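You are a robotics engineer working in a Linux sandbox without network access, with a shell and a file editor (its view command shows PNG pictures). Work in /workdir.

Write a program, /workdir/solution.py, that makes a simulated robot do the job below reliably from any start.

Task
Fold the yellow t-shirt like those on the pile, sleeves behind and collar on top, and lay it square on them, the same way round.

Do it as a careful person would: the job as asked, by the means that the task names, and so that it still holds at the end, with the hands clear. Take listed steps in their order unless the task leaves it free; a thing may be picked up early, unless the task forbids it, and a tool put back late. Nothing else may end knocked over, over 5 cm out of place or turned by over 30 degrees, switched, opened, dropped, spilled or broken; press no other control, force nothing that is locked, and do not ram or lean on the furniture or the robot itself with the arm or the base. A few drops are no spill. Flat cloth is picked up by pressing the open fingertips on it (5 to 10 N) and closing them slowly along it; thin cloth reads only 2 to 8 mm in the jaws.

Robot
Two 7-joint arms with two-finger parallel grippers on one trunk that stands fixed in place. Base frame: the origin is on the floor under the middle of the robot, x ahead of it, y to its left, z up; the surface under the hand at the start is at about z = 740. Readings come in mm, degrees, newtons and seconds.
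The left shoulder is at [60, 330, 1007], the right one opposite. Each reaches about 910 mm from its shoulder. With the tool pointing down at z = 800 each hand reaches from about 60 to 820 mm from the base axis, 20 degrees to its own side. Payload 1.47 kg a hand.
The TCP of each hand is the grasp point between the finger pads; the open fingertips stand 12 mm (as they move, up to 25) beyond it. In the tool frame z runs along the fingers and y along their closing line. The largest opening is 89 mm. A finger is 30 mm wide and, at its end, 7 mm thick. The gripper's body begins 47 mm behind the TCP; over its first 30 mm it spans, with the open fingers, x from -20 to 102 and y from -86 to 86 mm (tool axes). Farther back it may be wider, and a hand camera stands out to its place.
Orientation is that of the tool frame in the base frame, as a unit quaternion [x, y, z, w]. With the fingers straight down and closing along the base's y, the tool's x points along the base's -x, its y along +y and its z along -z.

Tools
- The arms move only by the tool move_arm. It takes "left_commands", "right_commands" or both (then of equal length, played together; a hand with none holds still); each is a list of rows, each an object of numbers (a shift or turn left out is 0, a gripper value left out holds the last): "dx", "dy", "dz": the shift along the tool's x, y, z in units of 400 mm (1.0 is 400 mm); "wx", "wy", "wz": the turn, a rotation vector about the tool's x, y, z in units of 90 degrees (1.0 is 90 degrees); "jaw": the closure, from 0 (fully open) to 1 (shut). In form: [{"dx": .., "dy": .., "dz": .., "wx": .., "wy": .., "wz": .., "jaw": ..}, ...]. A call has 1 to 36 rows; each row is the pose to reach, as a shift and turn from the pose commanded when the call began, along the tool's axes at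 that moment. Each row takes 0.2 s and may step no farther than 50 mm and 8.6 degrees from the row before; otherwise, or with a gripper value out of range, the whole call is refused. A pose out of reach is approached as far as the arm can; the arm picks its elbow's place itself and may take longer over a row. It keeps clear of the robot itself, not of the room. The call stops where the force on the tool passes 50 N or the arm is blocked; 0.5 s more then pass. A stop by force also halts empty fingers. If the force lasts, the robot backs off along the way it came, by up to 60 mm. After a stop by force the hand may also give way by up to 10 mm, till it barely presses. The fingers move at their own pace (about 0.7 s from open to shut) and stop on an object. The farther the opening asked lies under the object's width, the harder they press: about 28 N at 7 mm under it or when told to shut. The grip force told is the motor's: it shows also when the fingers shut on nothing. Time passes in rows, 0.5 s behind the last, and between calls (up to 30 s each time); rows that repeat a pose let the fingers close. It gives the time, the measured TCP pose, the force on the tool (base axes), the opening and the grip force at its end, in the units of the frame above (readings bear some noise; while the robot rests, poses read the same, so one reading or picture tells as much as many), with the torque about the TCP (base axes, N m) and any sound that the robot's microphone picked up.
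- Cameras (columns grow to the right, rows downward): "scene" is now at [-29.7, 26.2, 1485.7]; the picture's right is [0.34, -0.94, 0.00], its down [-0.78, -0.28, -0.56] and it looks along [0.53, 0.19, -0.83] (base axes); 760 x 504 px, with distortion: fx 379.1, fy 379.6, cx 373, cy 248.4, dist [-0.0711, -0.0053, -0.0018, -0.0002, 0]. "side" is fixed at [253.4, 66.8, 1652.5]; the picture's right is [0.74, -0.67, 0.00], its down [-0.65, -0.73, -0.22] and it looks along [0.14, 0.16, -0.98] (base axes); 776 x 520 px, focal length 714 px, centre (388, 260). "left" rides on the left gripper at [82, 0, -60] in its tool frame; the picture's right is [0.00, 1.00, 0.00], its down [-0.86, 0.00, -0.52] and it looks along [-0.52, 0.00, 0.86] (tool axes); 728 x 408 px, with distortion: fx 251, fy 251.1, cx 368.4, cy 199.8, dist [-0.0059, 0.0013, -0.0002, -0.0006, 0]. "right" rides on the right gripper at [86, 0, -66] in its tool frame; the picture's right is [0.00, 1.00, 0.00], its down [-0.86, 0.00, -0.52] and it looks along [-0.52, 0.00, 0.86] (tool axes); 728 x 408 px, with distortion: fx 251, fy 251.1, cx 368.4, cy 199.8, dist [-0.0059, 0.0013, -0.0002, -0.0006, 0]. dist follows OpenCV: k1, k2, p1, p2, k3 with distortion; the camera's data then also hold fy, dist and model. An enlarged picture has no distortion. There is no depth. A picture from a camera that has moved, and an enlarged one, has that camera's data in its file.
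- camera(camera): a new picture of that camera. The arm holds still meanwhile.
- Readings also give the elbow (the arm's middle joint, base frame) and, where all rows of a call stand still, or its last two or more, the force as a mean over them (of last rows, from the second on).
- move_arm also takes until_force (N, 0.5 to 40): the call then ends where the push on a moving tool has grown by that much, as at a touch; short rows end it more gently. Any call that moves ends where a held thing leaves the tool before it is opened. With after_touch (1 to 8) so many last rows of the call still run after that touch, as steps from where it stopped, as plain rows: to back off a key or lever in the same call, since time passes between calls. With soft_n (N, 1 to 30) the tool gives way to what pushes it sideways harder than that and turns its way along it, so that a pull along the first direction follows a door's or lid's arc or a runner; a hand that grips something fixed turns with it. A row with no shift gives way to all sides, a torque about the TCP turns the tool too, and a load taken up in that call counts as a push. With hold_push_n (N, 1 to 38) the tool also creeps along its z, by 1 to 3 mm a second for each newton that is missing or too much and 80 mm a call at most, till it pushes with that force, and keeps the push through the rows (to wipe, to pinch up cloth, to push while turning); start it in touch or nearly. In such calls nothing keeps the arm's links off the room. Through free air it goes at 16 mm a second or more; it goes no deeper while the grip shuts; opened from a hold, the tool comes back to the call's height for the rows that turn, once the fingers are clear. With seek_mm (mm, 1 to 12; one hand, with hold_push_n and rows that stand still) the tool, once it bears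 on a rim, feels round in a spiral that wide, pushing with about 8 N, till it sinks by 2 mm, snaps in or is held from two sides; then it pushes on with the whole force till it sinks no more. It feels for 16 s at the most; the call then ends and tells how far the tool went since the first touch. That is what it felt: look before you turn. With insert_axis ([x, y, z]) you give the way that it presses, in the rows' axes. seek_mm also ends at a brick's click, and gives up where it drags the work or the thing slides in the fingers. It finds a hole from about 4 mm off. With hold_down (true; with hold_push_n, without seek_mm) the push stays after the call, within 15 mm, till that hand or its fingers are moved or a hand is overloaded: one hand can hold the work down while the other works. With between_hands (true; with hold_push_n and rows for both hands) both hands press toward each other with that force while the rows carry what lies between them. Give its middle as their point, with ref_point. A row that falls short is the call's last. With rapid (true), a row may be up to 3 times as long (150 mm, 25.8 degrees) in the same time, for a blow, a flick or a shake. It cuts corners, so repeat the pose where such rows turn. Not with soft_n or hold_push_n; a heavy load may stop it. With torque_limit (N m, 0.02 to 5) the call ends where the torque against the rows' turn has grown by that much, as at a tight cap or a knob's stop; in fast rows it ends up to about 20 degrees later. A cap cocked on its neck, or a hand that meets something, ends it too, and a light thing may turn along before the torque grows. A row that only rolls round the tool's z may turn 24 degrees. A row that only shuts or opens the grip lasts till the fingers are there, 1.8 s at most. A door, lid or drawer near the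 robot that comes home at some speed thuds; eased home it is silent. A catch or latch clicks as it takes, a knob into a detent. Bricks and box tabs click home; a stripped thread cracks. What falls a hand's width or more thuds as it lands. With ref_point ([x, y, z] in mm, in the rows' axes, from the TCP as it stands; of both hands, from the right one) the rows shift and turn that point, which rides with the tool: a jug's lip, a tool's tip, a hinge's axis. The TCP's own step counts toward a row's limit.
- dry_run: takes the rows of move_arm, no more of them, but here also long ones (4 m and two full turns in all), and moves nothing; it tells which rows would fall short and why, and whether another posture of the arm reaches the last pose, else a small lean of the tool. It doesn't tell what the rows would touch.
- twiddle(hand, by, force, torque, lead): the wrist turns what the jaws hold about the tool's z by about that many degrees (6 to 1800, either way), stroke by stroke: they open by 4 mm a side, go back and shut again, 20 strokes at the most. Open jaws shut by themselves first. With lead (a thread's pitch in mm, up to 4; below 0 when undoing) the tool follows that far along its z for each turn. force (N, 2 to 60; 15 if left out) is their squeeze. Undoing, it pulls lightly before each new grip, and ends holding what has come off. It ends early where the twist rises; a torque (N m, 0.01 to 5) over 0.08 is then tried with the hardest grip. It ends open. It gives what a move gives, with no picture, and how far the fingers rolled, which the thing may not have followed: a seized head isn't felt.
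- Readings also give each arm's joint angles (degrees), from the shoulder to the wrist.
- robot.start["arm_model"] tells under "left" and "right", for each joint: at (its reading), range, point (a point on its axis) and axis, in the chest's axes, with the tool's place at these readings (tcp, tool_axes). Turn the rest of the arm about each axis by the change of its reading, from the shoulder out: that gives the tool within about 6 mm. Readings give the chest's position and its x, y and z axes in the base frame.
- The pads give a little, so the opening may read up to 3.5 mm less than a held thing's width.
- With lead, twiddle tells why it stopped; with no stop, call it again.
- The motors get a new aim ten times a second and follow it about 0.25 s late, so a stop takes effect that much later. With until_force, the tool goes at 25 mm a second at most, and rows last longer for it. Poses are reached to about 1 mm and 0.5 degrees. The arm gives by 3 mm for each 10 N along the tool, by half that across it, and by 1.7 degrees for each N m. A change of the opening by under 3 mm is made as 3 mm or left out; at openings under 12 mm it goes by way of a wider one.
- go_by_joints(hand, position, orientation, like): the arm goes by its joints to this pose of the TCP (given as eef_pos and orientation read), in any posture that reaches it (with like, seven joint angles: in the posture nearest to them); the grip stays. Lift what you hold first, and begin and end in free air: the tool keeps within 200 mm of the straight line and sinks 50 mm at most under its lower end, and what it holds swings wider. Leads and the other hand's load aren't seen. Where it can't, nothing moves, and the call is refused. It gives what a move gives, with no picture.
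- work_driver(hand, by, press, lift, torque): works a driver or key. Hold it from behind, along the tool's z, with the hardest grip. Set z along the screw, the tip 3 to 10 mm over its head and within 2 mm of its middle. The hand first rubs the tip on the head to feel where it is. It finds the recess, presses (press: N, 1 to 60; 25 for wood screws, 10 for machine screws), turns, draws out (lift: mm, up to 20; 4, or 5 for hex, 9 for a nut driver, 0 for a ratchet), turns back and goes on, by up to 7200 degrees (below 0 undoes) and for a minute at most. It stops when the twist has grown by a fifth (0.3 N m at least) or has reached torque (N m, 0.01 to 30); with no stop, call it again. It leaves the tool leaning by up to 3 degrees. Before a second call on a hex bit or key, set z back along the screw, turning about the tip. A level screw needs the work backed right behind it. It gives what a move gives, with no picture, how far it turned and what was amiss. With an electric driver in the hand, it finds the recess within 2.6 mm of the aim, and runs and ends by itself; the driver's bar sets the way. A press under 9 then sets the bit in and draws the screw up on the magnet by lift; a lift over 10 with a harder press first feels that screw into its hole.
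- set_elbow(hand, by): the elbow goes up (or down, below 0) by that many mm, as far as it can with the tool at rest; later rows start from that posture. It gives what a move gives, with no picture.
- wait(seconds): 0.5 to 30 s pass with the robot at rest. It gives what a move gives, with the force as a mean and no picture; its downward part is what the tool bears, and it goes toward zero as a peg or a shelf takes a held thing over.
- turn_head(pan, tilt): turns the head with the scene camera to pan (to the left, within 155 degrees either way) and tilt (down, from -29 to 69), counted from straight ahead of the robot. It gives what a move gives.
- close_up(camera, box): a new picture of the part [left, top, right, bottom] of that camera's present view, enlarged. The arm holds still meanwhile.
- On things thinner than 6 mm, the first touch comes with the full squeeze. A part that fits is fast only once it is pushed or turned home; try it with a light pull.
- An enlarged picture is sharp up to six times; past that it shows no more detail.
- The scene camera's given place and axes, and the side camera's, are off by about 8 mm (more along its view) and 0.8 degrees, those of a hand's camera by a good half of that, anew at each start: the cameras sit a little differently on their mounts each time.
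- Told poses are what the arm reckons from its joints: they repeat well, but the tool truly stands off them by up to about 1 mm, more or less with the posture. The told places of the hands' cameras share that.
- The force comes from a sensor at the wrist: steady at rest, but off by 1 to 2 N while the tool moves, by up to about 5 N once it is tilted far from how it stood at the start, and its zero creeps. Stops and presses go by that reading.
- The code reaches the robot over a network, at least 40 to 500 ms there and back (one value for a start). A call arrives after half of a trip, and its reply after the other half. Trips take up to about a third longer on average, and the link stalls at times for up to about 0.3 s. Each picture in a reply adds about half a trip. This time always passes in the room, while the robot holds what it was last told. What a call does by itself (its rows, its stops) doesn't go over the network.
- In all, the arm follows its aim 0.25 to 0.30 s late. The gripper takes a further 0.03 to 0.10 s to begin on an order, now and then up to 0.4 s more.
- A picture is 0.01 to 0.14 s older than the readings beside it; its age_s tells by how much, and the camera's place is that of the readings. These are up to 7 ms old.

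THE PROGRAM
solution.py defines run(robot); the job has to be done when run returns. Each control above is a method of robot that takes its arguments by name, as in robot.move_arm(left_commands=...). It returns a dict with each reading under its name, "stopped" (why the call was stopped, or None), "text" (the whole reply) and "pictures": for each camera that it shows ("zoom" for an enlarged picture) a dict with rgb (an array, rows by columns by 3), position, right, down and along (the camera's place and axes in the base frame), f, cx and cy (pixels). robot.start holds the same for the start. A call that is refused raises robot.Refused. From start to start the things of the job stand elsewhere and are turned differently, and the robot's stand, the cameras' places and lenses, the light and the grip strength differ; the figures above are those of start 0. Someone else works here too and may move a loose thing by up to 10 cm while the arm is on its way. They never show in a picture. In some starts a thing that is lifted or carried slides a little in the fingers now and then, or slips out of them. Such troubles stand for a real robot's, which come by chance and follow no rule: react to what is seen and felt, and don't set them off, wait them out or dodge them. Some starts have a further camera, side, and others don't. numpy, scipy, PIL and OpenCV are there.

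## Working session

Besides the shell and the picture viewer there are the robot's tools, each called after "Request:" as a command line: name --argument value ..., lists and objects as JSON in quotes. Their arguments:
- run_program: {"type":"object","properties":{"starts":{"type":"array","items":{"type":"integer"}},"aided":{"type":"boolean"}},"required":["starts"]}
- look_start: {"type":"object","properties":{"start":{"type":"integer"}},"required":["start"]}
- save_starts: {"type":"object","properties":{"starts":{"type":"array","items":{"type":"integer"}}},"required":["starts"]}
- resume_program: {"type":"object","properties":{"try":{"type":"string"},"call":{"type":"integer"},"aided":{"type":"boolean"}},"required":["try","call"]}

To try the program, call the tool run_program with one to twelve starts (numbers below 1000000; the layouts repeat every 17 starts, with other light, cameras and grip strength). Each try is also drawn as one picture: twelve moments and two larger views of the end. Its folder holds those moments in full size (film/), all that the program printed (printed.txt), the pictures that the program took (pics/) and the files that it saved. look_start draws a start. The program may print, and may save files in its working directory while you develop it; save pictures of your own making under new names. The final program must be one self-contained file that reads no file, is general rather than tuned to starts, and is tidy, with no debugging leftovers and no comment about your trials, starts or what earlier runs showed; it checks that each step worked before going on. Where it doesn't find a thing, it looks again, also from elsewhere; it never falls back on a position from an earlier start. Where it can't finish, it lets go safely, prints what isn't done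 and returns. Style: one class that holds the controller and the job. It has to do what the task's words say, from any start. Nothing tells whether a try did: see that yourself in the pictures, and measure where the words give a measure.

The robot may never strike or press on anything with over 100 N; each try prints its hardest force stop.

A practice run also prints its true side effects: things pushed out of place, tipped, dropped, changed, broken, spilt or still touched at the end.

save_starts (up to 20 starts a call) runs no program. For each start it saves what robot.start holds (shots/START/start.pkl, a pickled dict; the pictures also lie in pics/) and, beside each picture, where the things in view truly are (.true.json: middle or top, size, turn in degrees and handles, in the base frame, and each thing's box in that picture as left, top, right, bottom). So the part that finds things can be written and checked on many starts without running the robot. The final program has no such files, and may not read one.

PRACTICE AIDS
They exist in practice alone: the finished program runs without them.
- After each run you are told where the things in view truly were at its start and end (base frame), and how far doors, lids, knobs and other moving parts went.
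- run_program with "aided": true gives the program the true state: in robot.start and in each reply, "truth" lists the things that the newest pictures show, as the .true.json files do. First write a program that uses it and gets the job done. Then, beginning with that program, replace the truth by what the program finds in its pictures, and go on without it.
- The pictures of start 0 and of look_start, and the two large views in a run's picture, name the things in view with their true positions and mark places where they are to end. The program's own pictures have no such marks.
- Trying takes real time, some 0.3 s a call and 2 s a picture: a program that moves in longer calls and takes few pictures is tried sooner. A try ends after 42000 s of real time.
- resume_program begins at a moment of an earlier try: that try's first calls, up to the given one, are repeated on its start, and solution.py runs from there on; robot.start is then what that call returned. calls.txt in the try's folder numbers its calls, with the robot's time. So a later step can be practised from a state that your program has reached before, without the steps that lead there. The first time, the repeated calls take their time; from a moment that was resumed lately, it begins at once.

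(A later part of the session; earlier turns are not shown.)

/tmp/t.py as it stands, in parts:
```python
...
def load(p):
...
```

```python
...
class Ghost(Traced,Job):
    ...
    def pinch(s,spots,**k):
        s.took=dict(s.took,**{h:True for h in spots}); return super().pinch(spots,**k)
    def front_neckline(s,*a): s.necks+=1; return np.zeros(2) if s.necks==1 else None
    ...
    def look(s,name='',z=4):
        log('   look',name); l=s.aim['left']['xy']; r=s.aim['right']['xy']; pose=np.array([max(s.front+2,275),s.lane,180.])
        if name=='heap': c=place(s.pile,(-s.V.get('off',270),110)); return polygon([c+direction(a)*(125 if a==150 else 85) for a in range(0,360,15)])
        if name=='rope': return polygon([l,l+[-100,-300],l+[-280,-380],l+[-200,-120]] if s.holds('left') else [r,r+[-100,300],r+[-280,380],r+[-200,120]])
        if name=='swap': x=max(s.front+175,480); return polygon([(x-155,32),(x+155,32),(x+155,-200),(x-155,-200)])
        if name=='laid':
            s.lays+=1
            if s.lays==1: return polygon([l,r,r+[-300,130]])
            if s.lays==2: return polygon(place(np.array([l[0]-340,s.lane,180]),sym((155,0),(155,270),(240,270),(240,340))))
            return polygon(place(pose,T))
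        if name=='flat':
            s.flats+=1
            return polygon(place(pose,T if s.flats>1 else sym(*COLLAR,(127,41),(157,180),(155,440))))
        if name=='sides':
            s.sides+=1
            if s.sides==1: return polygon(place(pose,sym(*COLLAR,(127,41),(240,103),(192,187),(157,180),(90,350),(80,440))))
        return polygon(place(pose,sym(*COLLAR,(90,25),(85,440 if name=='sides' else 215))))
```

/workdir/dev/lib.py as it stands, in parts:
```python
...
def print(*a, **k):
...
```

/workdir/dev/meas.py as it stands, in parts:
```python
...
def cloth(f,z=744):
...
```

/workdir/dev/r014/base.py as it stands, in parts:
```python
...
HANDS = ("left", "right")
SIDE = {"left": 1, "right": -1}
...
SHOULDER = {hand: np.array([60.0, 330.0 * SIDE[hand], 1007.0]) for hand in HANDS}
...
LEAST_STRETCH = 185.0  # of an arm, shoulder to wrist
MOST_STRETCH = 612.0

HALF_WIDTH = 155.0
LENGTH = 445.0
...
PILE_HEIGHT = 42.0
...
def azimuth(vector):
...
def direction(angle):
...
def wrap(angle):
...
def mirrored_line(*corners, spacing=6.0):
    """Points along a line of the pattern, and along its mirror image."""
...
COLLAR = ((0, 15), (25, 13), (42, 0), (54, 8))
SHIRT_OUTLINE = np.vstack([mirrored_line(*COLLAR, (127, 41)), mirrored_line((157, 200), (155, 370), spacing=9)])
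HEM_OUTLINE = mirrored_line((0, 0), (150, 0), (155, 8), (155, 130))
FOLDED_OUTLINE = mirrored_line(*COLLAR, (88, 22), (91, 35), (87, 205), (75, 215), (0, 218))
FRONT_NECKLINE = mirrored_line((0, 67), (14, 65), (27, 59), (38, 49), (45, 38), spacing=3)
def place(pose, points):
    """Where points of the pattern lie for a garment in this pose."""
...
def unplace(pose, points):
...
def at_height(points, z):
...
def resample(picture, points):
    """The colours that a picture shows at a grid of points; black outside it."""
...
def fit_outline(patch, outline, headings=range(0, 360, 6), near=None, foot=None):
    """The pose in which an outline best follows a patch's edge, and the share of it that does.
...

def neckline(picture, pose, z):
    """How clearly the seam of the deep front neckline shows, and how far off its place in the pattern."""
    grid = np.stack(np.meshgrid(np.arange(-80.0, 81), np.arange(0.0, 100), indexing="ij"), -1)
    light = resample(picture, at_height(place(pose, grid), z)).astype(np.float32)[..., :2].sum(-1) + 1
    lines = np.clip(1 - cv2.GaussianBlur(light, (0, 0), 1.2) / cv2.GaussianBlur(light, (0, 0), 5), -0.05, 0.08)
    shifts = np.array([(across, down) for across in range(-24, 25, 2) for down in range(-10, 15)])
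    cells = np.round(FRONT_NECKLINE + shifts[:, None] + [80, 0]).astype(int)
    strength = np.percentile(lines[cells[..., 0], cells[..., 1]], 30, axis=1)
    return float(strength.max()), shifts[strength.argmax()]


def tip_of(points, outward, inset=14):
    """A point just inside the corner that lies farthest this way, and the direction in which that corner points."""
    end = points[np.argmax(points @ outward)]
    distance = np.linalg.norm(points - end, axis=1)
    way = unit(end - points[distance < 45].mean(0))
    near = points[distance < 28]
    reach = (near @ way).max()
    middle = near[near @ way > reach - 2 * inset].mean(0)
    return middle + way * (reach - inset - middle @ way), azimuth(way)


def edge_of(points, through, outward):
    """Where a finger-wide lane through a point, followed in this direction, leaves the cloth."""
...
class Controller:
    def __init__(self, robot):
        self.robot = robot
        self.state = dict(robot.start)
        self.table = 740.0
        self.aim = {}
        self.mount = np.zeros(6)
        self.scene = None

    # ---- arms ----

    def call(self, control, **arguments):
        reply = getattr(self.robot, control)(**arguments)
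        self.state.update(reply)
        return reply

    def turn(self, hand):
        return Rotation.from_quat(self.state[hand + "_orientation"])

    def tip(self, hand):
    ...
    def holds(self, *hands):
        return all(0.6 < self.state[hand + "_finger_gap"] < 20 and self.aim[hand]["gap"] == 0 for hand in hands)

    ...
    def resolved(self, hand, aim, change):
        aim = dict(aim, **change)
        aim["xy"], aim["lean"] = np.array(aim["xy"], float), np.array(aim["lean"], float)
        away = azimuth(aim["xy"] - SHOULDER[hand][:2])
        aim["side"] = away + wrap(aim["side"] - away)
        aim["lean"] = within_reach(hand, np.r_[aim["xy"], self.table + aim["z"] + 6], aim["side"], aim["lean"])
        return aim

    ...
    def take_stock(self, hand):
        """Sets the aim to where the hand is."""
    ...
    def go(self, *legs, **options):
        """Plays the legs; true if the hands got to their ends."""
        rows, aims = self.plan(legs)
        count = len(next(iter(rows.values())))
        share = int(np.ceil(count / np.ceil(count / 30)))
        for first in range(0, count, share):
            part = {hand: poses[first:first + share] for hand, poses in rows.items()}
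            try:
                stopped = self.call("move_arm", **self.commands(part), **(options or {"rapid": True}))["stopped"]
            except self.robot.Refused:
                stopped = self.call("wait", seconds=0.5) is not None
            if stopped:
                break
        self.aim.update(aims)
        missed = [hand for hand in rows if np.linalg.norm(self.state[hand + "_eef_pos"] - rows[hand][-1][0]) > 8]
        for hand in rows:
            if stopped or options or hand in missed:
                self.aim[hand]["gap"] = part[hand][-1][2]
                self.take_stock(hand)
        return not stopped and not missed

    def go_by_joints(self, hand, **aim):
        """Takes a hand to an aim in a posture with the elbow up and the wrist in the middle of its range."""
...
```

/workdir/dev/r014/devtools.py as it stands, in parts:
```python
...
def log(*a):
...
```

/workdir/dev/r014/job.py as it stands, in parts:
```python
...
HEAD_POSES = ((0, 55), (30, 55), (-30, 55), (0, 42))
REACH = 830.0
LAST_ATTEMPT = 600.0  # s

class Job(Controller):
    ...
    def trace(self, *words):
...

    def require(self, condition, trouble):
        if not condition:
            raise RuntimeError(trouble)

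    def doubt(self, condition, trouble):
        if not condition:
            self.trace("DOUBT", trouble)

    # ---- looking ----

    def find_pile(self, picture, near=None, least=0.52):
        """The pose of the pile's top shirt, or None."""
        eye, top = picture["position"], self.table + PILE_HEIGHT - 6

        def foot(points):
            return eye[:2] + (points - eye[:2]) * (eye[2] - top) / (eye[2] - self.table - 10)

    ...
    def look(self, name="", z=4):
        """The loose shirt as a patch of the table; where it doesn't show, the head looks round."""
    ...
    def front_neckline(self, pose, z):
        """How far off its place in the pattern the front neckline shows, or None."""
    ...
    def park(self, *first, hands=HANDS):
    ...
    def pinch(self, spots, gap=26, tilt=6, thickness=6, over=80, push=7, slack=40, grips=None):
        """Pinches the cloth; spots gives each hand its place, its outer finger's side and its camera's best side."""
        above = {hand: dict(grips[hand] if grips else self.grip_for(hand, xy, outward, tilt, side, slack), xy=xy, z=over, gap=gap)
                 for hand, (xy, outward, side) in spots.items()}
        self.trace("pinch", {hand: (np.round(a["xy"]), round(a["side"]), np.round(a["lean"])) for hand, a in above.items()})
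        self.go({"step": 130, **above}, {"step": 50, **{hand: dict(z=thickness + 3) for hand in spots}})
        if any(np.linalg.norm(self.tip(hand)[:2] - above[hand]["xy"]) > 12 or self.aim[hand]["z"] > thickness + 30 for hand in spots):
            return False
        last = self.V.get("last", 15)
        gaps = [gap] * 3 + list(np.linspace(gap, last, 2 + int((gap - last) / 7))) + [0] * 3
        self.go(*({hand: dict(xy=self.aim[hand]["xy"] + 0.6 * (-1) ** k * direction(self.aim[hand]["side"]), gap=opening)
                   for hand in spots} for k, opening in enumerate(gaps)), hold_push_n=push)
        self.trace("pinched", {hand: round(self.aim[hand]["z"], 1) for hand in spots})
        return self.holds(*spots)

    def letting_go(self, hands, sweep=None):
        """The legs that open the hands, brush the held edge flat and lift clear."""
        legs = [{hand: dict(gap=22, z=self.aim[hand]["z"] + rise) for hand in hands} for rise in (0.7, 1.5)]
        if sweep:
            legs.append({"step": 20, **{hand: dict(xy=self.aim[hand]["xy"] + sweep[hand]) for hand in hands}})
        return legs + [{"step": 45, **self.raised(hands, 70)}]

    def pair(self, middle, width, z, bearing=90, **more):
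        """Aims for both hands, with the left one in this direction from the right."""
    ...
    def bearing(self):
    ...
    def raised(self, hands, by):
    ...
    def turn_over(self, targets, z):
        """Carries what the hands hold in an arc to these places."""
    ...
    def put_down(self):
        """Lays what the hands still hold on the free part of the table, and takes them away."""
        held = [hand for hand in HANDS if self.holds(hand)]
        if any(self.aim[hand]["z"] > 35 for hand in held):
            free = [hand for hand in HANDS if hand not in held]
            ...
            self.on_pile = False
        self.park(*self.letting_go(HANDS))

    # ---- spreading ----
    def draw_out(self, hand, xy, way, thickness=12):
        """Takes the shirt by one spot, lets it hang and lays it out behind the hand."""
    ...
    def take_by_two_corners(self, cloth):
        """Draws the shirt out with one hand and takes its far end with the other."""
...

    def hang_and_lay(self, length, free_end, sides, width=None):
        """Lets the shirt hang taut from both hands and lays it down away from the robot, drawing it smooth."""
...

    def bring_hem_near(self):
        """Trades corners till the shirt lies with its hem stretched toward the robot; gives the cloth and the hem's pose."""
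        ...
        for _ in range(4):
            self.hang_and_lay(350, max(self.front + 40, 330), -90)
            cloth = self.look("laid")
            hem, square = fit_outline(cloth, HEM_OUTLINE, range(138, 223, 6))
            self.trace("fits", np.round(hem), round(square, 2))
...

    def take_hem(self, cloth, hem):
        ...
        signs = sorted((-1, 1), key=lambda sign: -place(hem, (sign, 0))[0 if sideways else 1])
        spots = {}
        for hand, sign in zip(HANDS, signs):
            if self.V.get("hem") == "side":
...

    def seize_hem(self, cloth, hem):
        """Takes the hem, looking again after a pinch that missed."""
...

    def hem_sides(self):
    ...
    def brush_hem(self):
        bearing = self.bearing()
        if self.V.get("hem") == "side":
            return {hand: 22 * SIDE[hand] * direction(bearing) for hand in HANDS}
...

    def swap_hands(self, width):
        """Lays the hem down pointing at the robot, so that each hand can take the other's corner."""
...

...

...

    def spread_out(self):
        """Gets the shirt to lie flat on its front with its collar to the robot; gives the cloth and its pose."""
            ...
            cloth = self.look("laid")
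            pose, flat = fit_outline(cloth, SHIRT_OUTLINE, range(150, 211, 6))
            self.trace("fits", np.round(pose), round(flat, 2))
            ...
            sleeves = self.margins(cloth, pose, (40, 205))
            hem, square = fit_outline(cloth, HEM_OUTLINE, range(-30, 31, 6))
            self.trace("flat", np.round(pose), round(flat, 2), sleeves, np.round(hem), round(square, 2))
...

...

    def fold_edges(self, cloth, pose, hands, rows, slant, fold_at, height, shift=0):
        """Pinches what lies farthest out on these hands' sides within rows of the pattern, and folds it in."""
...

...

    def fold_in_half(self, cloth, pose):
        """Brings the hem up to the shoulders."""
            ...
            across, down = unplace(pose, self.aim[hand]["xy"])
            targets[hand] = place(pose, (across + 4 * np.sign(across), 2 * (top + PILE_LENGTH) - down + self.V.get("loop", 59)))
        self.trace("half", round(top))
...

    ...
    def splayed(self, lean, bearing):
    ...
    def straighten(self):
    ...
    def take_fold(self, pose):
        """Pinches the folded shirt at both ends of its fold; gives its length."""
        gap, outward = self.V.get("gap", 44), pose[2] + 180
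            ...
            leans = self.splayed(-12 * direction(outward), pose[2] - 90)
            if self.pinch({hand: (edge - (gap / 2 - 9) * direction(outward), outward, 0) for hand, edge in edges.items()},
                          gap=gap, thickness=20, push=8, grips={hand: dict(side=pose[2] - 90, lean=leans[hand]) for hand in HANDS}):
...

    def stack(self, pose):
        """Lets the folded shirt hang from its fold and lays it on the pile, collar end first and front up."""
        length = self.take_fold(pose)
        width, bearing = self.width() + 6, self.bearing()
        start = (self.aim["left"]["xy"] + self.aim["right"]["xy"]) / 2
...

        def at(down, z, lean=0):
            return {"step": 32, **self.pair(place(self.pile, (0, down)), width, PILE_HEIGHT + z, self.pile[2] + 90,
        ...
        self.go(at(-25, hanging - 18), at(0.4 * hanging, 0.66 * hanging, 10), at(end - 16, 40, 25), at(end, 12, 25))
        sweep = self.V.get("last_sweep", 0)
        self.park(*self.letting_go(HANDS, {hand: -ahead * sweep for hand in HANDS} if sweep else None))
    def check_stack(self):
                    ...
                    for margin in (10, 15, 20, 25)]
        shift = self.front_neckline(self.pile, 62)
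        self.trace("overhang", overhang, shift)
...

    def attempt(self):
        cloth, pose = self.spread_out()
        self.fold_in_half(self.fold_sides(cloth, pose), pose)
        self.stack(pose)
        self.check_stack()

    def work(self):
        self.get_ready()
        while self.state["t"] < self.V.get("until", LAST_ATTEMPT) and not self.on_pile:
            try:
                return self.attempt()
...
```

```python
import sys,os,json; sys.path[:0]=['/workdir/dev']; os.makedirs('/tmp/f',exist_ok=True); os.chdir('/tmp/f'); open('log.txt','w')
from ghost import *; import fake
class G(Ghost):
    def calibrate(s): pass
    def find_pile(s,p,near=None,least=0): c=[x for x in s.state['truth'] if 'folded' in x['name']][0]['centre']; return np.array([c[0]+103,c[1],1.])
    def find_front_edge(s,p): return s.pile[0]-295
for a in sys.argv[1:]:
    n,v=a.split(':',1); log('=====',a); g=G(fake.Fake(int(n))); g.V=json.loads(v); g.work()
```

View /workdir/dev/view/m.png

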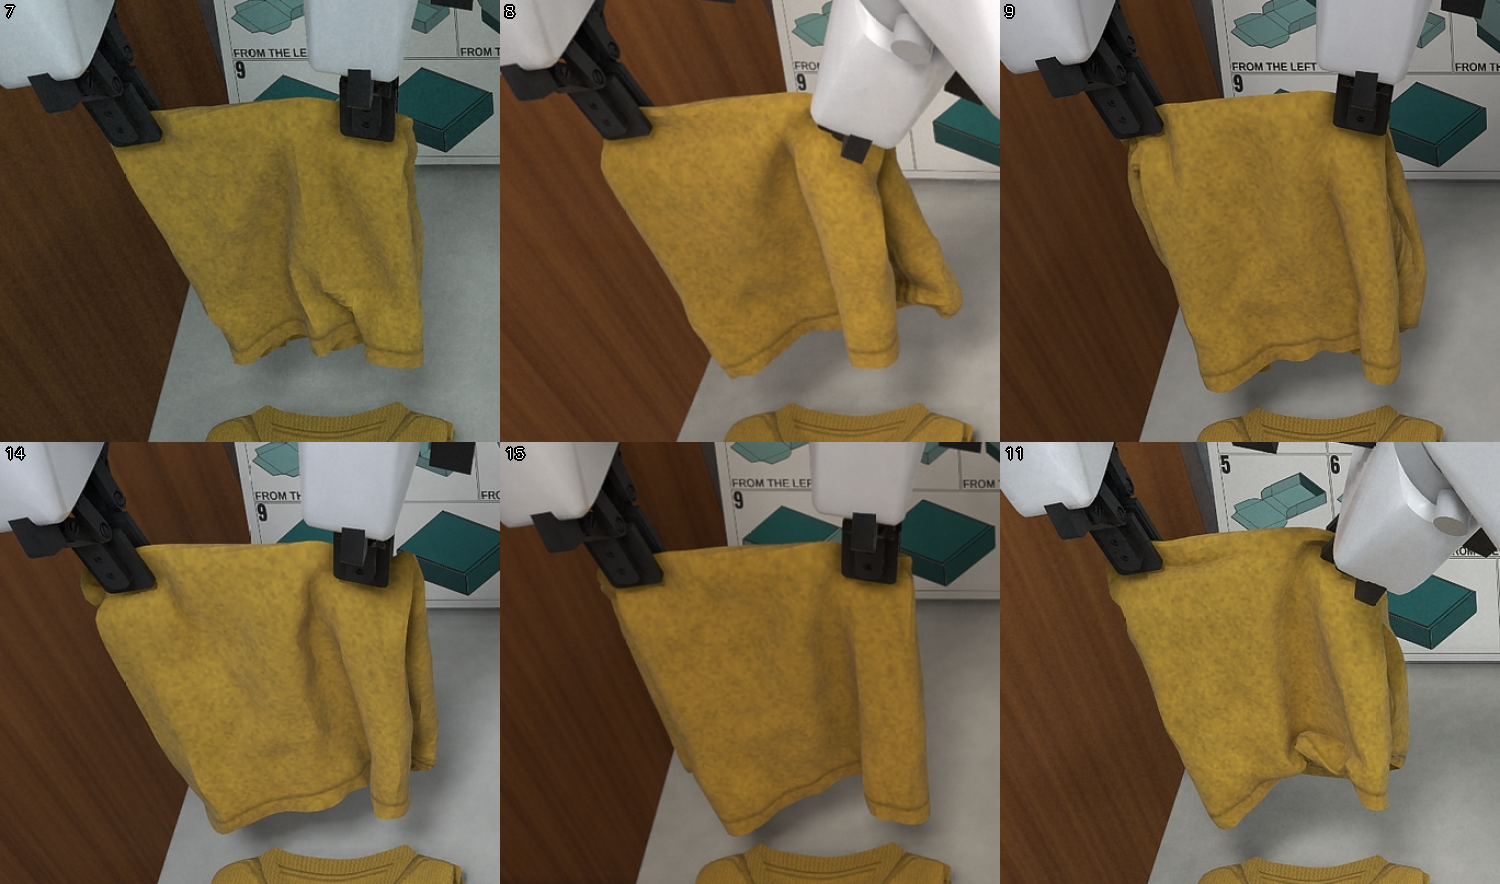

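```bash
cd /workdir; cat > dev/t_neck.py <<'EOF'
import sys,glob,pickle,re; sys.path.insert(0,'/workdir/dev')
from job import *
from meas import cloth
np.set_printoptions(precision=0,suppress=True,linewidth=200)
def neck2(picture, pose, z):
    grid = np.stack(np.meshgrid(np.arange(-100.0, 101), np.arange(0.0, 120), indexing="ij"), -1)
    light = resample(picture, at_height(place(pose, grid), z)).astype(np.float32)[..., :2].sum(-1) + 1
    lines = np.clip(1 - cv2.GaussianBlur(light, (0, 0), 1.2) / cv2.GaussianBlur(light, (0, 0), 5), -0.05, 0.08)
    lowest=FRONT_NECKLINE[0]
    shifts = np.array([(a, d) for a in range(-40, 41, 2) for d in range(-20, 22)])
    best=(-1,)
    for depth in(0.7,1,1.35,1.7):
      for skew in(-0.2,0,0.2):
        c=(FRONT_NECKLINE-lowest); c=np.c_[c[:,0],c[:,1]*depth+skew*c[:,0]]+lowest
        cells=np.round(c+shifts[:,None]+[100,0]).astype(int).clip(0)
        s=np.percentile(lines[cells[...,0],cells[...,1]],30,axis=1)
        best=max(best,(round(float(s.max()),3),tuple(shifts[s.argmax()].tolist()),depth,skew))
    return best
CO=mirrored_line(*COLLAR,(66,13),spacing=4)
for d in sorted(glob.glob('runs/014_*')):
    fs=sorted(glob.glob(d+'/v*.pkl')); L=open(d+'/log.txt').read()
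    poses=[np.array(m.split(),float) for m in re.findall(r'fits \[([^\]]*)\] \S+\n   view \d+ neck',L)]
    pile=np.array(re.findall(r'pile \(\S+, array\(\[([^\]]*)\]',L)[-1].split(','),float)
    out=[]
    for k,f in enumerate([f for f in fs if 'neck' in f]):
        p=pickle.load(open(f,'rb'))[0]
        out.append(neck2(p,poses[k],744)[0] if k<len(poses) else neck2(p,pile,740+58))
    pose=np.array(re.findall(r'flat \[([^\]]*)\]',L)[-1].split(),float); errs=[]
    for f in [f for f in fs if 'sides' in f or 'half' in f][-3:]:
        try: c=cloth(f,754 if 'half' in f else 746)
        except Exception: continue
        a,dn=unplace(pose,c.points).T; g=np.r_[place(pose,(0,np.percentile(dn[abs(a)<60],0.3)-3)),pose[2]]
        q,share=fit_outline(c,CO,(),g); sh=[x for x in pickle.load(open(f,'rb'))[1] if x['name']=='yellow t-shirt'][0]
        errs.append(f'{unplace(pose,q[:2])} err {unplace(pose,q[:2])-unplace(pose,sh["neck"][:2])} {q[2]-pose[2]:.0f} {share:.2f}')
    print(d[9:],out,' | '.join(errs))
EOF
python3 dev/t_neck.py
```

```text
start0 [0.007, 0.007, (0.009, (0, -20), 0.7, 0)] [10. 11.] err [ -0. -14.] 3 0.88 | [23. 15.] err [  1. -16.] 5 0.88 | [34.  6.] err [  4. -19.] 11 0.88
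start10 [0.006] [-17.  20.] err [ -7. -15.] -10 0.88 | [-17.  20.] err [ -7. -16.] -10 0.88 | [-17.  20.] err [ -6. -16.] -10 0.88
start11 [0.005, (0.065, (10, -4), 0.7, 0)] [-7. 17.] err [ -8. -16.] -9 0.88 | [-16.  21.] err [ -6. -17.] -10 0.88 | [-17.  14.] err [ -8. -21.] -8 0.94
start12 [0.005, 0.007, (0.056, (36, -7), 1.35, -0.2)] [-7. 10.] err [ -1. -13.] -7 0.88 | [ 5. 14.] err [  1. -14.] -0 0.85 | [5. 8.] err [ -1. -19.] -0 0.85
start14 [0.005, (0.073, (26, 0), 0.7, -0.2)] [-3.  6.] err [ -5. -14.] -4 0.91 | [-1.  8.] err [ -4. -16.] -3 0.85 | [-1.  5.] err [ -4. -19.] -2 0.88
start15 [0.005, (0.073, (40, 3), 1, -0.2)] [-7.  7.] err [ -4. -14.] -7 0.88 | [-8. 10.] err [ -4. -15.] -6 0.94 | [-7.  5.] err [ -5. -18.] -3 0.94
start16 [0.006, (0.068, (22, 10), 1.35, -0.2)] [-4.  5.] err [ -4. -16.] -5 0.85 | [-3.  8.] err [ -2. -17.] -6 0.85 | [-3.  5.] err [ -4. -22.] -4 0.82
start2 [0.007, 0.006, (0.059, (30, 14), 0.7, -0.2)] [-8. 10.] err [ -3. -14.] -5 0.88 | [-4. 12.] err [ -1. -15.] -6 0.88 | [-0.  4.] err [ -2. -18.] -3 0.79
start5 [0.006, 0.007, (0.071, (32, 9), 0.7, -0.2)] [-9. 16.] err [  3. -15.] -5 0.88 | [-4. 16.] err [  3. -16.] -2 0.88 | [-3.  9.] err [ -1. -19.] 1 0.85
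start7 [0.074, 0.008, (0.059, (10, -17), 0.7, -0.2)] [0. 7.] err [  1. -15.] 1 0.85 | [ 2. 11.] err [  3. -15.] 2 0.91 | [-2.  7.] err [ -1. -19.] 2 0.94
start8 [0.008, (0.055, (-2, -13), 1, 0.2)] [-0.  8.] err [ -3. -16.] -6 0.88 | [ 0. 14.] err [ -0. -16.] -4 0.85 | [0. 9.] err [ -2. -19.] -4 0.88
start9 [0.011, (0.054, (6, 2), 1.35, -0.2)] [3. 7.] err [  1. -15.] -2 0.82 | [ 4. 10.] err [ -2. -15.] -3 0.88 | [6. 4.] err [ -3. -18.] -0 0.88
```

```bash
cd /workdir; python3 - <<'EOF'
import re
b=open('dev/base.py').read()
old=b[b.index('def neckline('):b.index('def tip_of(')]
new='''def neckline(picture, pose, z):
    """How clearly the seam of the deep front neckline shows, and how far off its place in the pattern."""
    grid = np.stack(np.meshgrid(np.arange(-100.0, 101), np.arange(-20.0, 110), indexing="ij"), -1)
    light = resample(picture, at_height(place(pose, grid), z)).astype(np.float32)[..., :2].sum(-1) + 1
    lines = np.clip(1 - cv2.GaussianBlur(light, (0, 0), 1.2) / cv2.GaussianBlur(light, (0, 0), 5), -0.05, 0.08)
    shifts = np.array([(across, down) for across in range(-44, 45, 2) for down in range(-24, 25)])
    lowest = FRONT_NECKLINE[0]
    seams = [lowest + (FRONT_NECKLINE - lowest) @ [[1, skew], [0, depth]] for depth in (0.7, 1, 1.35) for skew in (-0.2, 0, 0.2)]
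    cells = np.round(np.array(seams)[:, None] + shifts[:, None] - grid[0, 0]).astype(int)
    strength = np.percentile(lines[cells[..., 0], cells[..., 1]], 30, axis=-1).max(0)
    return float(strength.max()), shifts[strength.argmax()]


'''
b=b.replace(old,new)
b=b.replace('''HEM_OUTLINE =''','''COLLAR_OUTLINE = mirrored_line(*COLLAR, (66, 13), spacing=4)
HEM_OUTLINE =''')
b=b.replace('''MOST_STRETCH = 612.0
''','''MOST_STRETCH = 612.0
REACH = 828.0  # along the table, from under the shoulder
''')
b=b.replace('''        return all(0.6 < self.state[hand + "_finger_gap"] < 20 and''','''        return all(0.6 < self.state[hand + "_finger_gap"] < 12 and''')
b=b.replace('''    # ---- arms ----

''','''    def require(self, condition, trouble):
        if not condition:
            raise RuntimeError(trouble)

    # ---- arms ----

''')
b=b.replace('''        away = azimuth(aim["xy"] - SHOULDER[hand][:2])
        aim["side"] = away + wrap''','''        away = azimuth(aim["xy"] - SHOULDER[hand][:2])
        self.require("xy" not in change or np.linalg.norm(aim["xy"] - SHOULDER[hand][:2]) < REACH + 8,
                     "the shirt lies out of reach")
        aim["side"] = away + wrap''')
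b=b.replace('''                self.take_stock(hand)
        return not stopped and not missed
''','''                self.take_stock(hand)
        self.require("blocked" not in str(stopped), "an arm was blocked")
        return not stopped and (bool(options) or not missed)
''')
open('dev/base.py','w').write(b)

j=open('dev/job.py').read()
def cut(a,z,new):
    global j
    i=j.index(a); k=j.index(z,i); j=j[:i]+new+j[k:]
j=j.replace('REACH = 830.0\n','')
cut('    def require(','    # ---- looking','')
cut('        last = self.V.get("last", 15)','    def letting_go','''        gaps = [gap] * 3 + list(np.linspace(gap, 15, 2 + int((gap - 15) / 7))) + [0] * 3
        self.go(*({hand: dict(xy=self.aim[hand]["xy"] + 0.6 * (-1) ** k * direction(self.aim[hand]["side"]), gap=opening)
                   for hand in spots} for k, opening in enumerate(gaps)), hold_push_n=push)
        if any(self.state[hand + "_gripper_force"] < 15 for hand in spots):
            self.call("wait", seconds=0.5)
        self.trace("pinched", {hand: (round(float(self.aim[hand]["z"]), 1), self.state[hand + "_finger_gap"]) for hand in spots})
        return self.holds(*spots)

''')
cut('    def hang_and_lay(','    def bring_hem_near','''    def hang_and_lay(self, length, free_end, sides, width=None, slant=0):
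        """Lets the shirt hang taut from both hands and lays it down away from the robot, drawing it smooth."""
        def at(ahead, z, lean):
            return self.pair(np.array([free_end, self.lane - slant]) + ahead * direction(slant), apart, z, 90 + slant,
                             side={hand: sides[hand] + slant for hand in HANDS}, lean=-lean * direction(slant))

        back = max(-75, 215 - free_end)
        lean = max(0, (330 - free_end - back) / 5)
        apart = width or self.width() - 10
        self.go(self.raised(HANDS, 50), {"step": 85, **at(back, length + 25, lean)})
        if width is None and self.holds(*HANDS):
            apart = max(self.width() + 10, 495)
            self.go({"step": 5, **at(back, length + 25, lean)}, until_force=2.0)
        self.trace("hang", round(self.width()))
        self.require(self.holds(*HANDS), "the shirt slipped out of the fingers")
        self.trace("hanging")
        apart = self.width() - 4
        self.go({"step": 48, **at(back + 0.42 * (length - back), 0.64 * length, 0)}, {"step": 48, **at(length - 18, 32, 20)},
                at(length, 6, 20))
        self.require(self.holds(*HANDS), "the shirt slipped out of the fingers")

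''')
j=j.replace('self.hang_and_lay(350, max(self.front + 40, 330), -90)','self.hang_and_lay(350, max(self.front + 40, 330), dict.fromkeys(HANDS, -90))')
cut('        spots = {}\n        for hand, sign in zip(HANDS, signs)','    def seize_hem','''        edges = [edge_of(cloth.points, place(hem, (sign * 143, 60)), hem[2]) for sign in signs]
        if any(edge is None for edge in edges):
            return False
        return self.pinch({hand: (edge - 10 * direction(hem[2]), hem[2], 0 if sideways else -90)
                           for hand, edge in zip(HANDS, edges)}, gap=36)

''')
cut('        bearing = self.bearing()\n        if self.V.get("hem")','    def swap_hands','''        return dict.fromkeys(HANDS, 30 * direction(self.bearing() - 90))

''')
cut('    def spread_out(','            cloth = self.look("laid")\n            pose, flat','''    def take_off_pile(self):
        for down in (170, 90):
            taken = self.draw_out("left", place(self.pile, (0, down)), 0, PILE_HEIGHT + 14)
            self.park(*self.letting_go(["left"]))
            if taken:
                break
        self.on_pile = False

    def spread_out(self):
        """Gets the shirt to lie flat on its front with its collar to the robot; gives the cloth and its pose."""
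        cloth = self.look("heap")
        hem, square = fit_outline(cloth, HEM_OUTLINE)
        if square < 0.9 or abs(wrap(hem[2] + 90)) < 45:
            self.require(self.take_by_two_corners(cloth), "the pinch at a corner missed")
            cloth, hem = self.bring_hem_near()
        free_end = max(self.front - 22, 265)
        slant = next((slant for slant in (0, 4, 8) if np.linalg.norm(
            [free_end, self.lane] + LENGTH * direction(slant) - SHOULDER["left"][:2]) < REACH - 15), 12)
        for _ in range(4):
            self.seize_hem(cloth, hem)
            width = self.width() + 10
            self.hang_and_lay(LENGTH - 18, free_end, self.hem_sides(), width, slant)
''')
j=j.replace('hem, square = fit_outline(cloth, HEM_OUTLINE, range(-30, 31, 6))','hem, square = fit_outline(cloth, HEM_OUTLINE, range(-30, 43, 6))').replace('range(150, 211, 6)','range(150, 223, 6)')
cut('    def fold_edges(','    def fold_in_half','''    def find_collar(self, cloth, pose):
        """The pose, shifted to where the collar lies now."""
        across, down = unplace(pose, cloth.points).T
        self.require(np.sum(abs(across) < 60) > 100, "the shirt has shifted")
        guess = np.r_[place(pose, (0, np.percentile(down[abs(across) < 60], 0.3) - 3)), pose[2]]
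        return np.r_[fit_outline(cloth, COLLAR_OUTLINE, (), guess)[0][:2], pose[2]]

    def outermost(self, cloth, pose, hand, rows, slant):
        """The spot to pinch where the cloth reaches farthest out on this hand's side, within rows of the pattern."""
        down = unplace(pose, cloth.points)[:, 1]
        points = cloth.points[(down > rows[0]) & (down < rows[1])]
        outward = pose[2] - SIDE[hand] * (90 + slant)
        reach = points @ direction(outward)
        edge = edge_of(points, points[reach > reach.max() - 14].mean(0), outward)
        self.require(edge is not None, "the shirt's edge is ragged")
        return edge - 5 * direction(outward), outward, 0

    def fold_edges(self, spots, targets, pose, heights):
        """Pinches the spots, then turns each over onto the back."""
        self.pinch(spots)
        for hand in spots:
            folded = self.holds(hand) and self.turn_over({hand: place(pose, targets[hand])}, heights[hand])
            sweep = {hand: 25 * SIDE[hand] * direction(pose[2] + 90)} if folded else None
            self.park(*self.letting_go([hand], sweep), hands=[hand])

    def fold_sides(self, flat, pose):
        """Folds the sides onto the back, first at the hem, then with the sleeves."""
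        cloth, now = flat, pose
        for rows, slant, fold_at, heights in (((365, 400), 0, self.V.get("hem_at", 72), dict(left=10, right=10)),
                                              ((40, 225), 25, self.V.get("sleeve_at", 80), dict(left=12, right=17))):
            targets = {}
            for hand in HANDS:
                across, down = unplace(pose, self.outermost(flat, pose, hand, rows, slant)[0])
                down += self.V.get("sleeve_down", 0) if slant else 0
                targets[hand] = (np.sign(across) * (2 * fold_at + 22 - (6 if hand == "right" else 0)) - across, down)
            self.trace("targets", {hand: np.round(target) for hand, target in targets.items()})
            for attempt in range(4):
                margins = self.margins(cloth, pose, rows)
                self.trace("margins", rows, margins)
                hands = [hand for hand in HANDS if margins[hand] > 125]
                if not hands:
                    break
                self.require(attempt < 3, "the sides would not stay folded")
                self.fold_edges({hand: self.outermost(cloth, pose, hand, rows, slant) for hand in hands}, targets, now, heights)
                cloth = self.look("sides", 6)
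            now = self.find_collar(cloth, pose)
            self.trace("collar", unplace(pose, now[:2]).round())
        return cloth

''')
j=j.replace('self.V.get("loop", 59)','self.V.get("loop", 65)')
j=j.replace('''        """Pinches the folded shirt at both ends of its fold; gives its length."""''','''        """Pinches the folded shirt at both ends of its fold; gives its length, and how far its collar lies to the left."""''')
cut('            if self.pinch({hand: (edge - (gap / 2 - 9)','            self.park(*self.letting_go(HANDS))\n        self.require(False, "the pinches at the fold','''            aside = middle - unplace(pose, self.find_collar(cloth, pose)[:2])[0]
            self.trace("aside", round(aside))
            held = self.pinch({hand: (edge - (gap / 2 - 9) * direction(outward), outward, 0) for hand, edge in edges.items()},
                              gap=gap, thickness=20, push=8, grips={hand: dict(side=pose[2] - 90, lean=leans[hand]) for hand in HANDS})
            if held and all(self.state[hand + "_finger_gap"] > 4.2 for hand in HANDS):
                self.trace("hands")
                return length, aside
''')
j=j.replace('length = self.take_fold(pose)','length, aside = self.take_fold(pose)').replace('width, bearing = self.width() + 6, self.bearing()','width, bearing = self.width() + self.V.get("taut", 6), self.bearing()')
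cut('        def at(down, z, lean=0):','        sweep = self.V.get("last_sweep"','''        def at(down, z, lean=0, off=0):
            return {"step": 32, **self.pair(place(self.pile, (off, down)), width, PILE_HEIGHT + z, self.pile[2] + 90,
                                            lean=self.splayed(lean * ahead, self.pile[2] + 90), side=self.pile[2] + 90)}

        end, off, lean = 96 + length / 2, -np.clip(aside + 6, -20, 20), self.V.get("last_lean", 25)
        self.on_pile = True
        self.go(at(-25, clear - PILE_HEIGHT, 0, off), {"rows": 1})
        self.require(self.holds(*HANDS), "the folded shirt slipped out of the fingers")
        self.trace("hanging")
        self.go(at(-25, hanging - 18, 0, off), at(0.4 * hanging, 0.66 * hanging, 0.4 * lean, 0.7 * off),
                at(end - 16, 40, lean), at(end, 12, lean))
''')
j=j.replace('shift = self.front_neckline(self.pile, 62)','shift = self.front_neckline(self.pile, 66)')
cut('    def attempt(self):','    def work(','''    def attempt(self):
        self.straighten()
        if self.on_pile:
            self.take_off_pile()
        cloth, pose = self.spread_out()
        self.fold_in_half(self.fold_sides(cloth, pose), pose)
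        self.stack(pose)
        self.check_stack()

''')
j=j.replace(' and not self.on_pile:\n            try',':\n            try')
open('dev/job.py','w').write(j)
g=open('dev/ghost.py').read().replace("pose=np.array([max(s.front+2,275),s.lane,180.])","sl=s.bearing()-90 if s.holds(*HANDS) else getattr(s,'sl',0); s.sl=sl; pose=np.array([max(s.front-8,279),s.lane-sl,180.+sl])")
g=g.replace("s.took=dict(s.took,**{h:True for h in spots}); return super().pinch(spots,**k)","s.took=dict(s.took,**{h:True for h in spots}); r=super().pinch(spots,**k); s.state.update({h+'_finger_gap':6 for h in spots}); return r")
open('dev/ghost.py','w').write(g)
EOF
python3 dev/t_ghost.py '7:{}' '10:{}' '0:{}' '1:{"off":550}' '6:{}' 2>&1 | tail -20; grep -E "=====|SHORT|REFUSED|TROUBLE|NOT THERE|overhang|targets|flat \[" /tmp/f/log.txt | cut -c1-220;  python3 - <<'EOF'
import re,numpy as np
cur=None;Q={}
for l in open('/tmp/f/log.txt'):
    if l.startswith('====='): cur=l.strip(); Q[cur]=[]
    m=re.search(r'^\s+([lr]) \[([^\]]*)\].* q \[([^\]]*)\]',l)
    if m: Q[cur].append((m.group(1),[float(x) for x in m.group(2).split()],[int(x) for x in m.group(3).split(',')]))
for k,v in Q.items():
    print(k,[(h,np.round(p).astype(int).tolist(),q[5]) for h,p,q in v if q[5]<22], max(np.hypot(p[0]-60,p[1]-(330 if h=='l' else -330)) for h,p,q in v))
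EOF
```

```text
===== 7:{}
   flat [ 278. -156.  180.] 1.0 {'left': 153, 'right': 154} [ 720. -156.    1.] 1.0
   flat [ 278. -156.  180.] 1.0 {'left': 228, 'right': 228} [ 720. -156.    1.] 1.0
   targets {'left': array([-15., 383.]), 'right': array([  9., 382.])}
   targets {'left': array([ 33., 139.]), 'right': array([-39., 139.])}
   overhang [24732, 24732, 24732, 24732] None
===== 10:{}
   flat [ 391. -118.  192.] 1.0 {'left': 154, 'right': 154} [823. -26.  12.] 1.0
   flat [ 391. -118.  192.] 1.0 {'left': 228, 'right': 227} [823. -26.  12.] 1.0
   targets {'left': array([-15., 382.]), 'right': array([  8., 383.])}
   targets {'left': array([ 33., 139.]), 'right': array([-39., 138.])}
   TROUBLE the shirt lies out of reach
   TROUBLE the hem would not come to lie straight
   TROUBLE the hem would not come to lie straight
   TROUBLE the hem would not come to lie straight
   TROUBLE the hem would not come to lie straight
   TROUBLE the hem would not come to lie straight
   TROUBLE the hem would not come to lie straight
===== 0:{}
   flat [278.   0. 180.] 1.0 {'left': 154, 'right': 154} [719.   0.   0.] 1.0
   flat [278.   0. 180.] 1.0 {'left': 228, 'right': 228} [719.   0.  -0.] 1.0
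   targets {'left': array([-16., 382.]), 'right': array([ 10., 382.])}
   targets {'left': array([ 33., 139.]), 'right': array([-39., 139.])}
   TROUBLE the shirt lies out of reach
   TROUBLE the hem would not come to lie straight
   TROUBLE the hem would not come to lie straight
   TROUBLE the hem would not come to lie straight
   TROUBLE the hem would not come to lie straight
   TROUBLE the hem would not come to lie straight
   TROUBLE the hem would not come to lie straight
===== 1:{"off":550}
   flat [ 341. -168.  192.] 1.0 {'left': 154, 'right': 154} [773. -76.  12.] 1.0
   flat [ 341. -168.  192.] 1.0 {'left': 228, 'right': 227} [773. -76.  12.] 1.0
   targets {'left': array([-15., 382.]), 'right': array([  8., 383.])}
   targets {'left': array([ 32., 140.]), 'right': array([-39., 138.])}
   overhang [26764, 26764, 26764, 26764] None
===== 6:{}
   flat [ 291. -106.  180.] 1.0 {'left': 153, 'right': 153} [ 733. -105.    0.] 1.0
   flat [ 291. -106.  180.] 1.0 {'left': 228, 'right': 228} [ 733. -105.    0.] 1.0
   targets {'left': array([-15., 383.]), 'right': array([  9., 383.])}
   targets {'left': array([ 33., 138.]), 'right': array([-39., 140.])}
   overhang [27532, 27472, 27472, 27472] None
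===== 7:{} [('r', [349, -300, 11], 15), ('r', [349, -301, 10], 15), ('l', [378, -75, 32], 13)] 764.0767827908397
===== 10:{} [('r', [459, -248, 11], 19), ('r', [459, -249, 10], 19), ('l', [470, -17, 33], 14), ('r', [504, -178, 34], 3)] 800.0152498546512
===== 0:{} [('l', [349, 143, 11], 18), ('r', [349, -143, 11], 18), ('l', [349, 142, 10], 18), ('r', [349, -144, 10], 18)] 684.1052550594828
===== 1:{"off":550} [('r', [409, -298, 11], 16), ('r', [409, -299, 10], 16), ('l', [420, -69, 32], 18), ('r', [454, -228, 31], 20), ('l', [442, 284, 58], 2), ('r', [445, 140, 58], 19)] 769.3496994215309
===== 6:{} [('r', [359, -248, 11], 16), ('r', [359, -249, 10], 15), ('l', [387, -25, 31], 14), ('l', [392, 334, 58], 15)] 764.5407118002285
```

```bash
cd /workdir; ls; ls dev; wc -l dev/base.py dev/job.py; cat solution.py
```

```text
dev
pics
runs
shots
solution.py
start0
__pycache__
base.py
devtools.py
exp007.py
fake.py
final.py
ghost.py
grips.py
job.py
job_013.py
kin.py
lib.py
lib2.py
meas.py
mont.py
offs.py
placed.py
r012
r014
seq.py
t_cal.py
t_fake.py
t_ghost.py
t_neck.py
t_perc.py
t_tmpl.py
tops.py
view
views.py
vis.py
  420 dev/base.py
  523 dev/job.py
  943 total
import sys; sys.path.insert(0,'/workdir/dev/r014')
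import traceback, os
from devtools import *
S=dict(hem='side')
VAR={0:dict(S,last=15),10:dict(S,last=19,last_sweep=20),2:dict(S,last=19,hem_shift=12),5:dict(S,last=15,last_sweep=20,sleeve_shift=15),
     12:dict(S,last=15,hem_shift=12,sleeve_shift=15),7:dict(S,last=19),
     8:dict(last=15,last_sweep=20),14:dict(last=19,hem_shift=12),9:dict(last=15,probe=1),15:dict(last=19,last_sweep=20,sleeve_shift=15),16:dict(last=15,hem_shift=12,sleeve_shift=15),11:dict(last=19)}
class X(Traced,Job):
    hand_pics=False
    def get_ready(s):
        super().get_ready()
        if s.V.get('probe'):
            log('PROBE',s.pinch({'left':(place(s.pile,(0,120)),90,0)},gap=30,tilt=0,thickness=50,over=120))
            s.go(s.raised(['left'],20)); s.trace('look','probe',s.pile_picture()); s.go(s.raised(['left'],-18)); s.park(*s.letting_go(['left']))
def run(robot):
    g=X(robot); n=int(os.getcwd().split('start')[-1]); g.V=dict(VAR[n],until=170); log('VAR',g.V)
    try: g.work()
    except Exception: log(traceback.format_exc())
```

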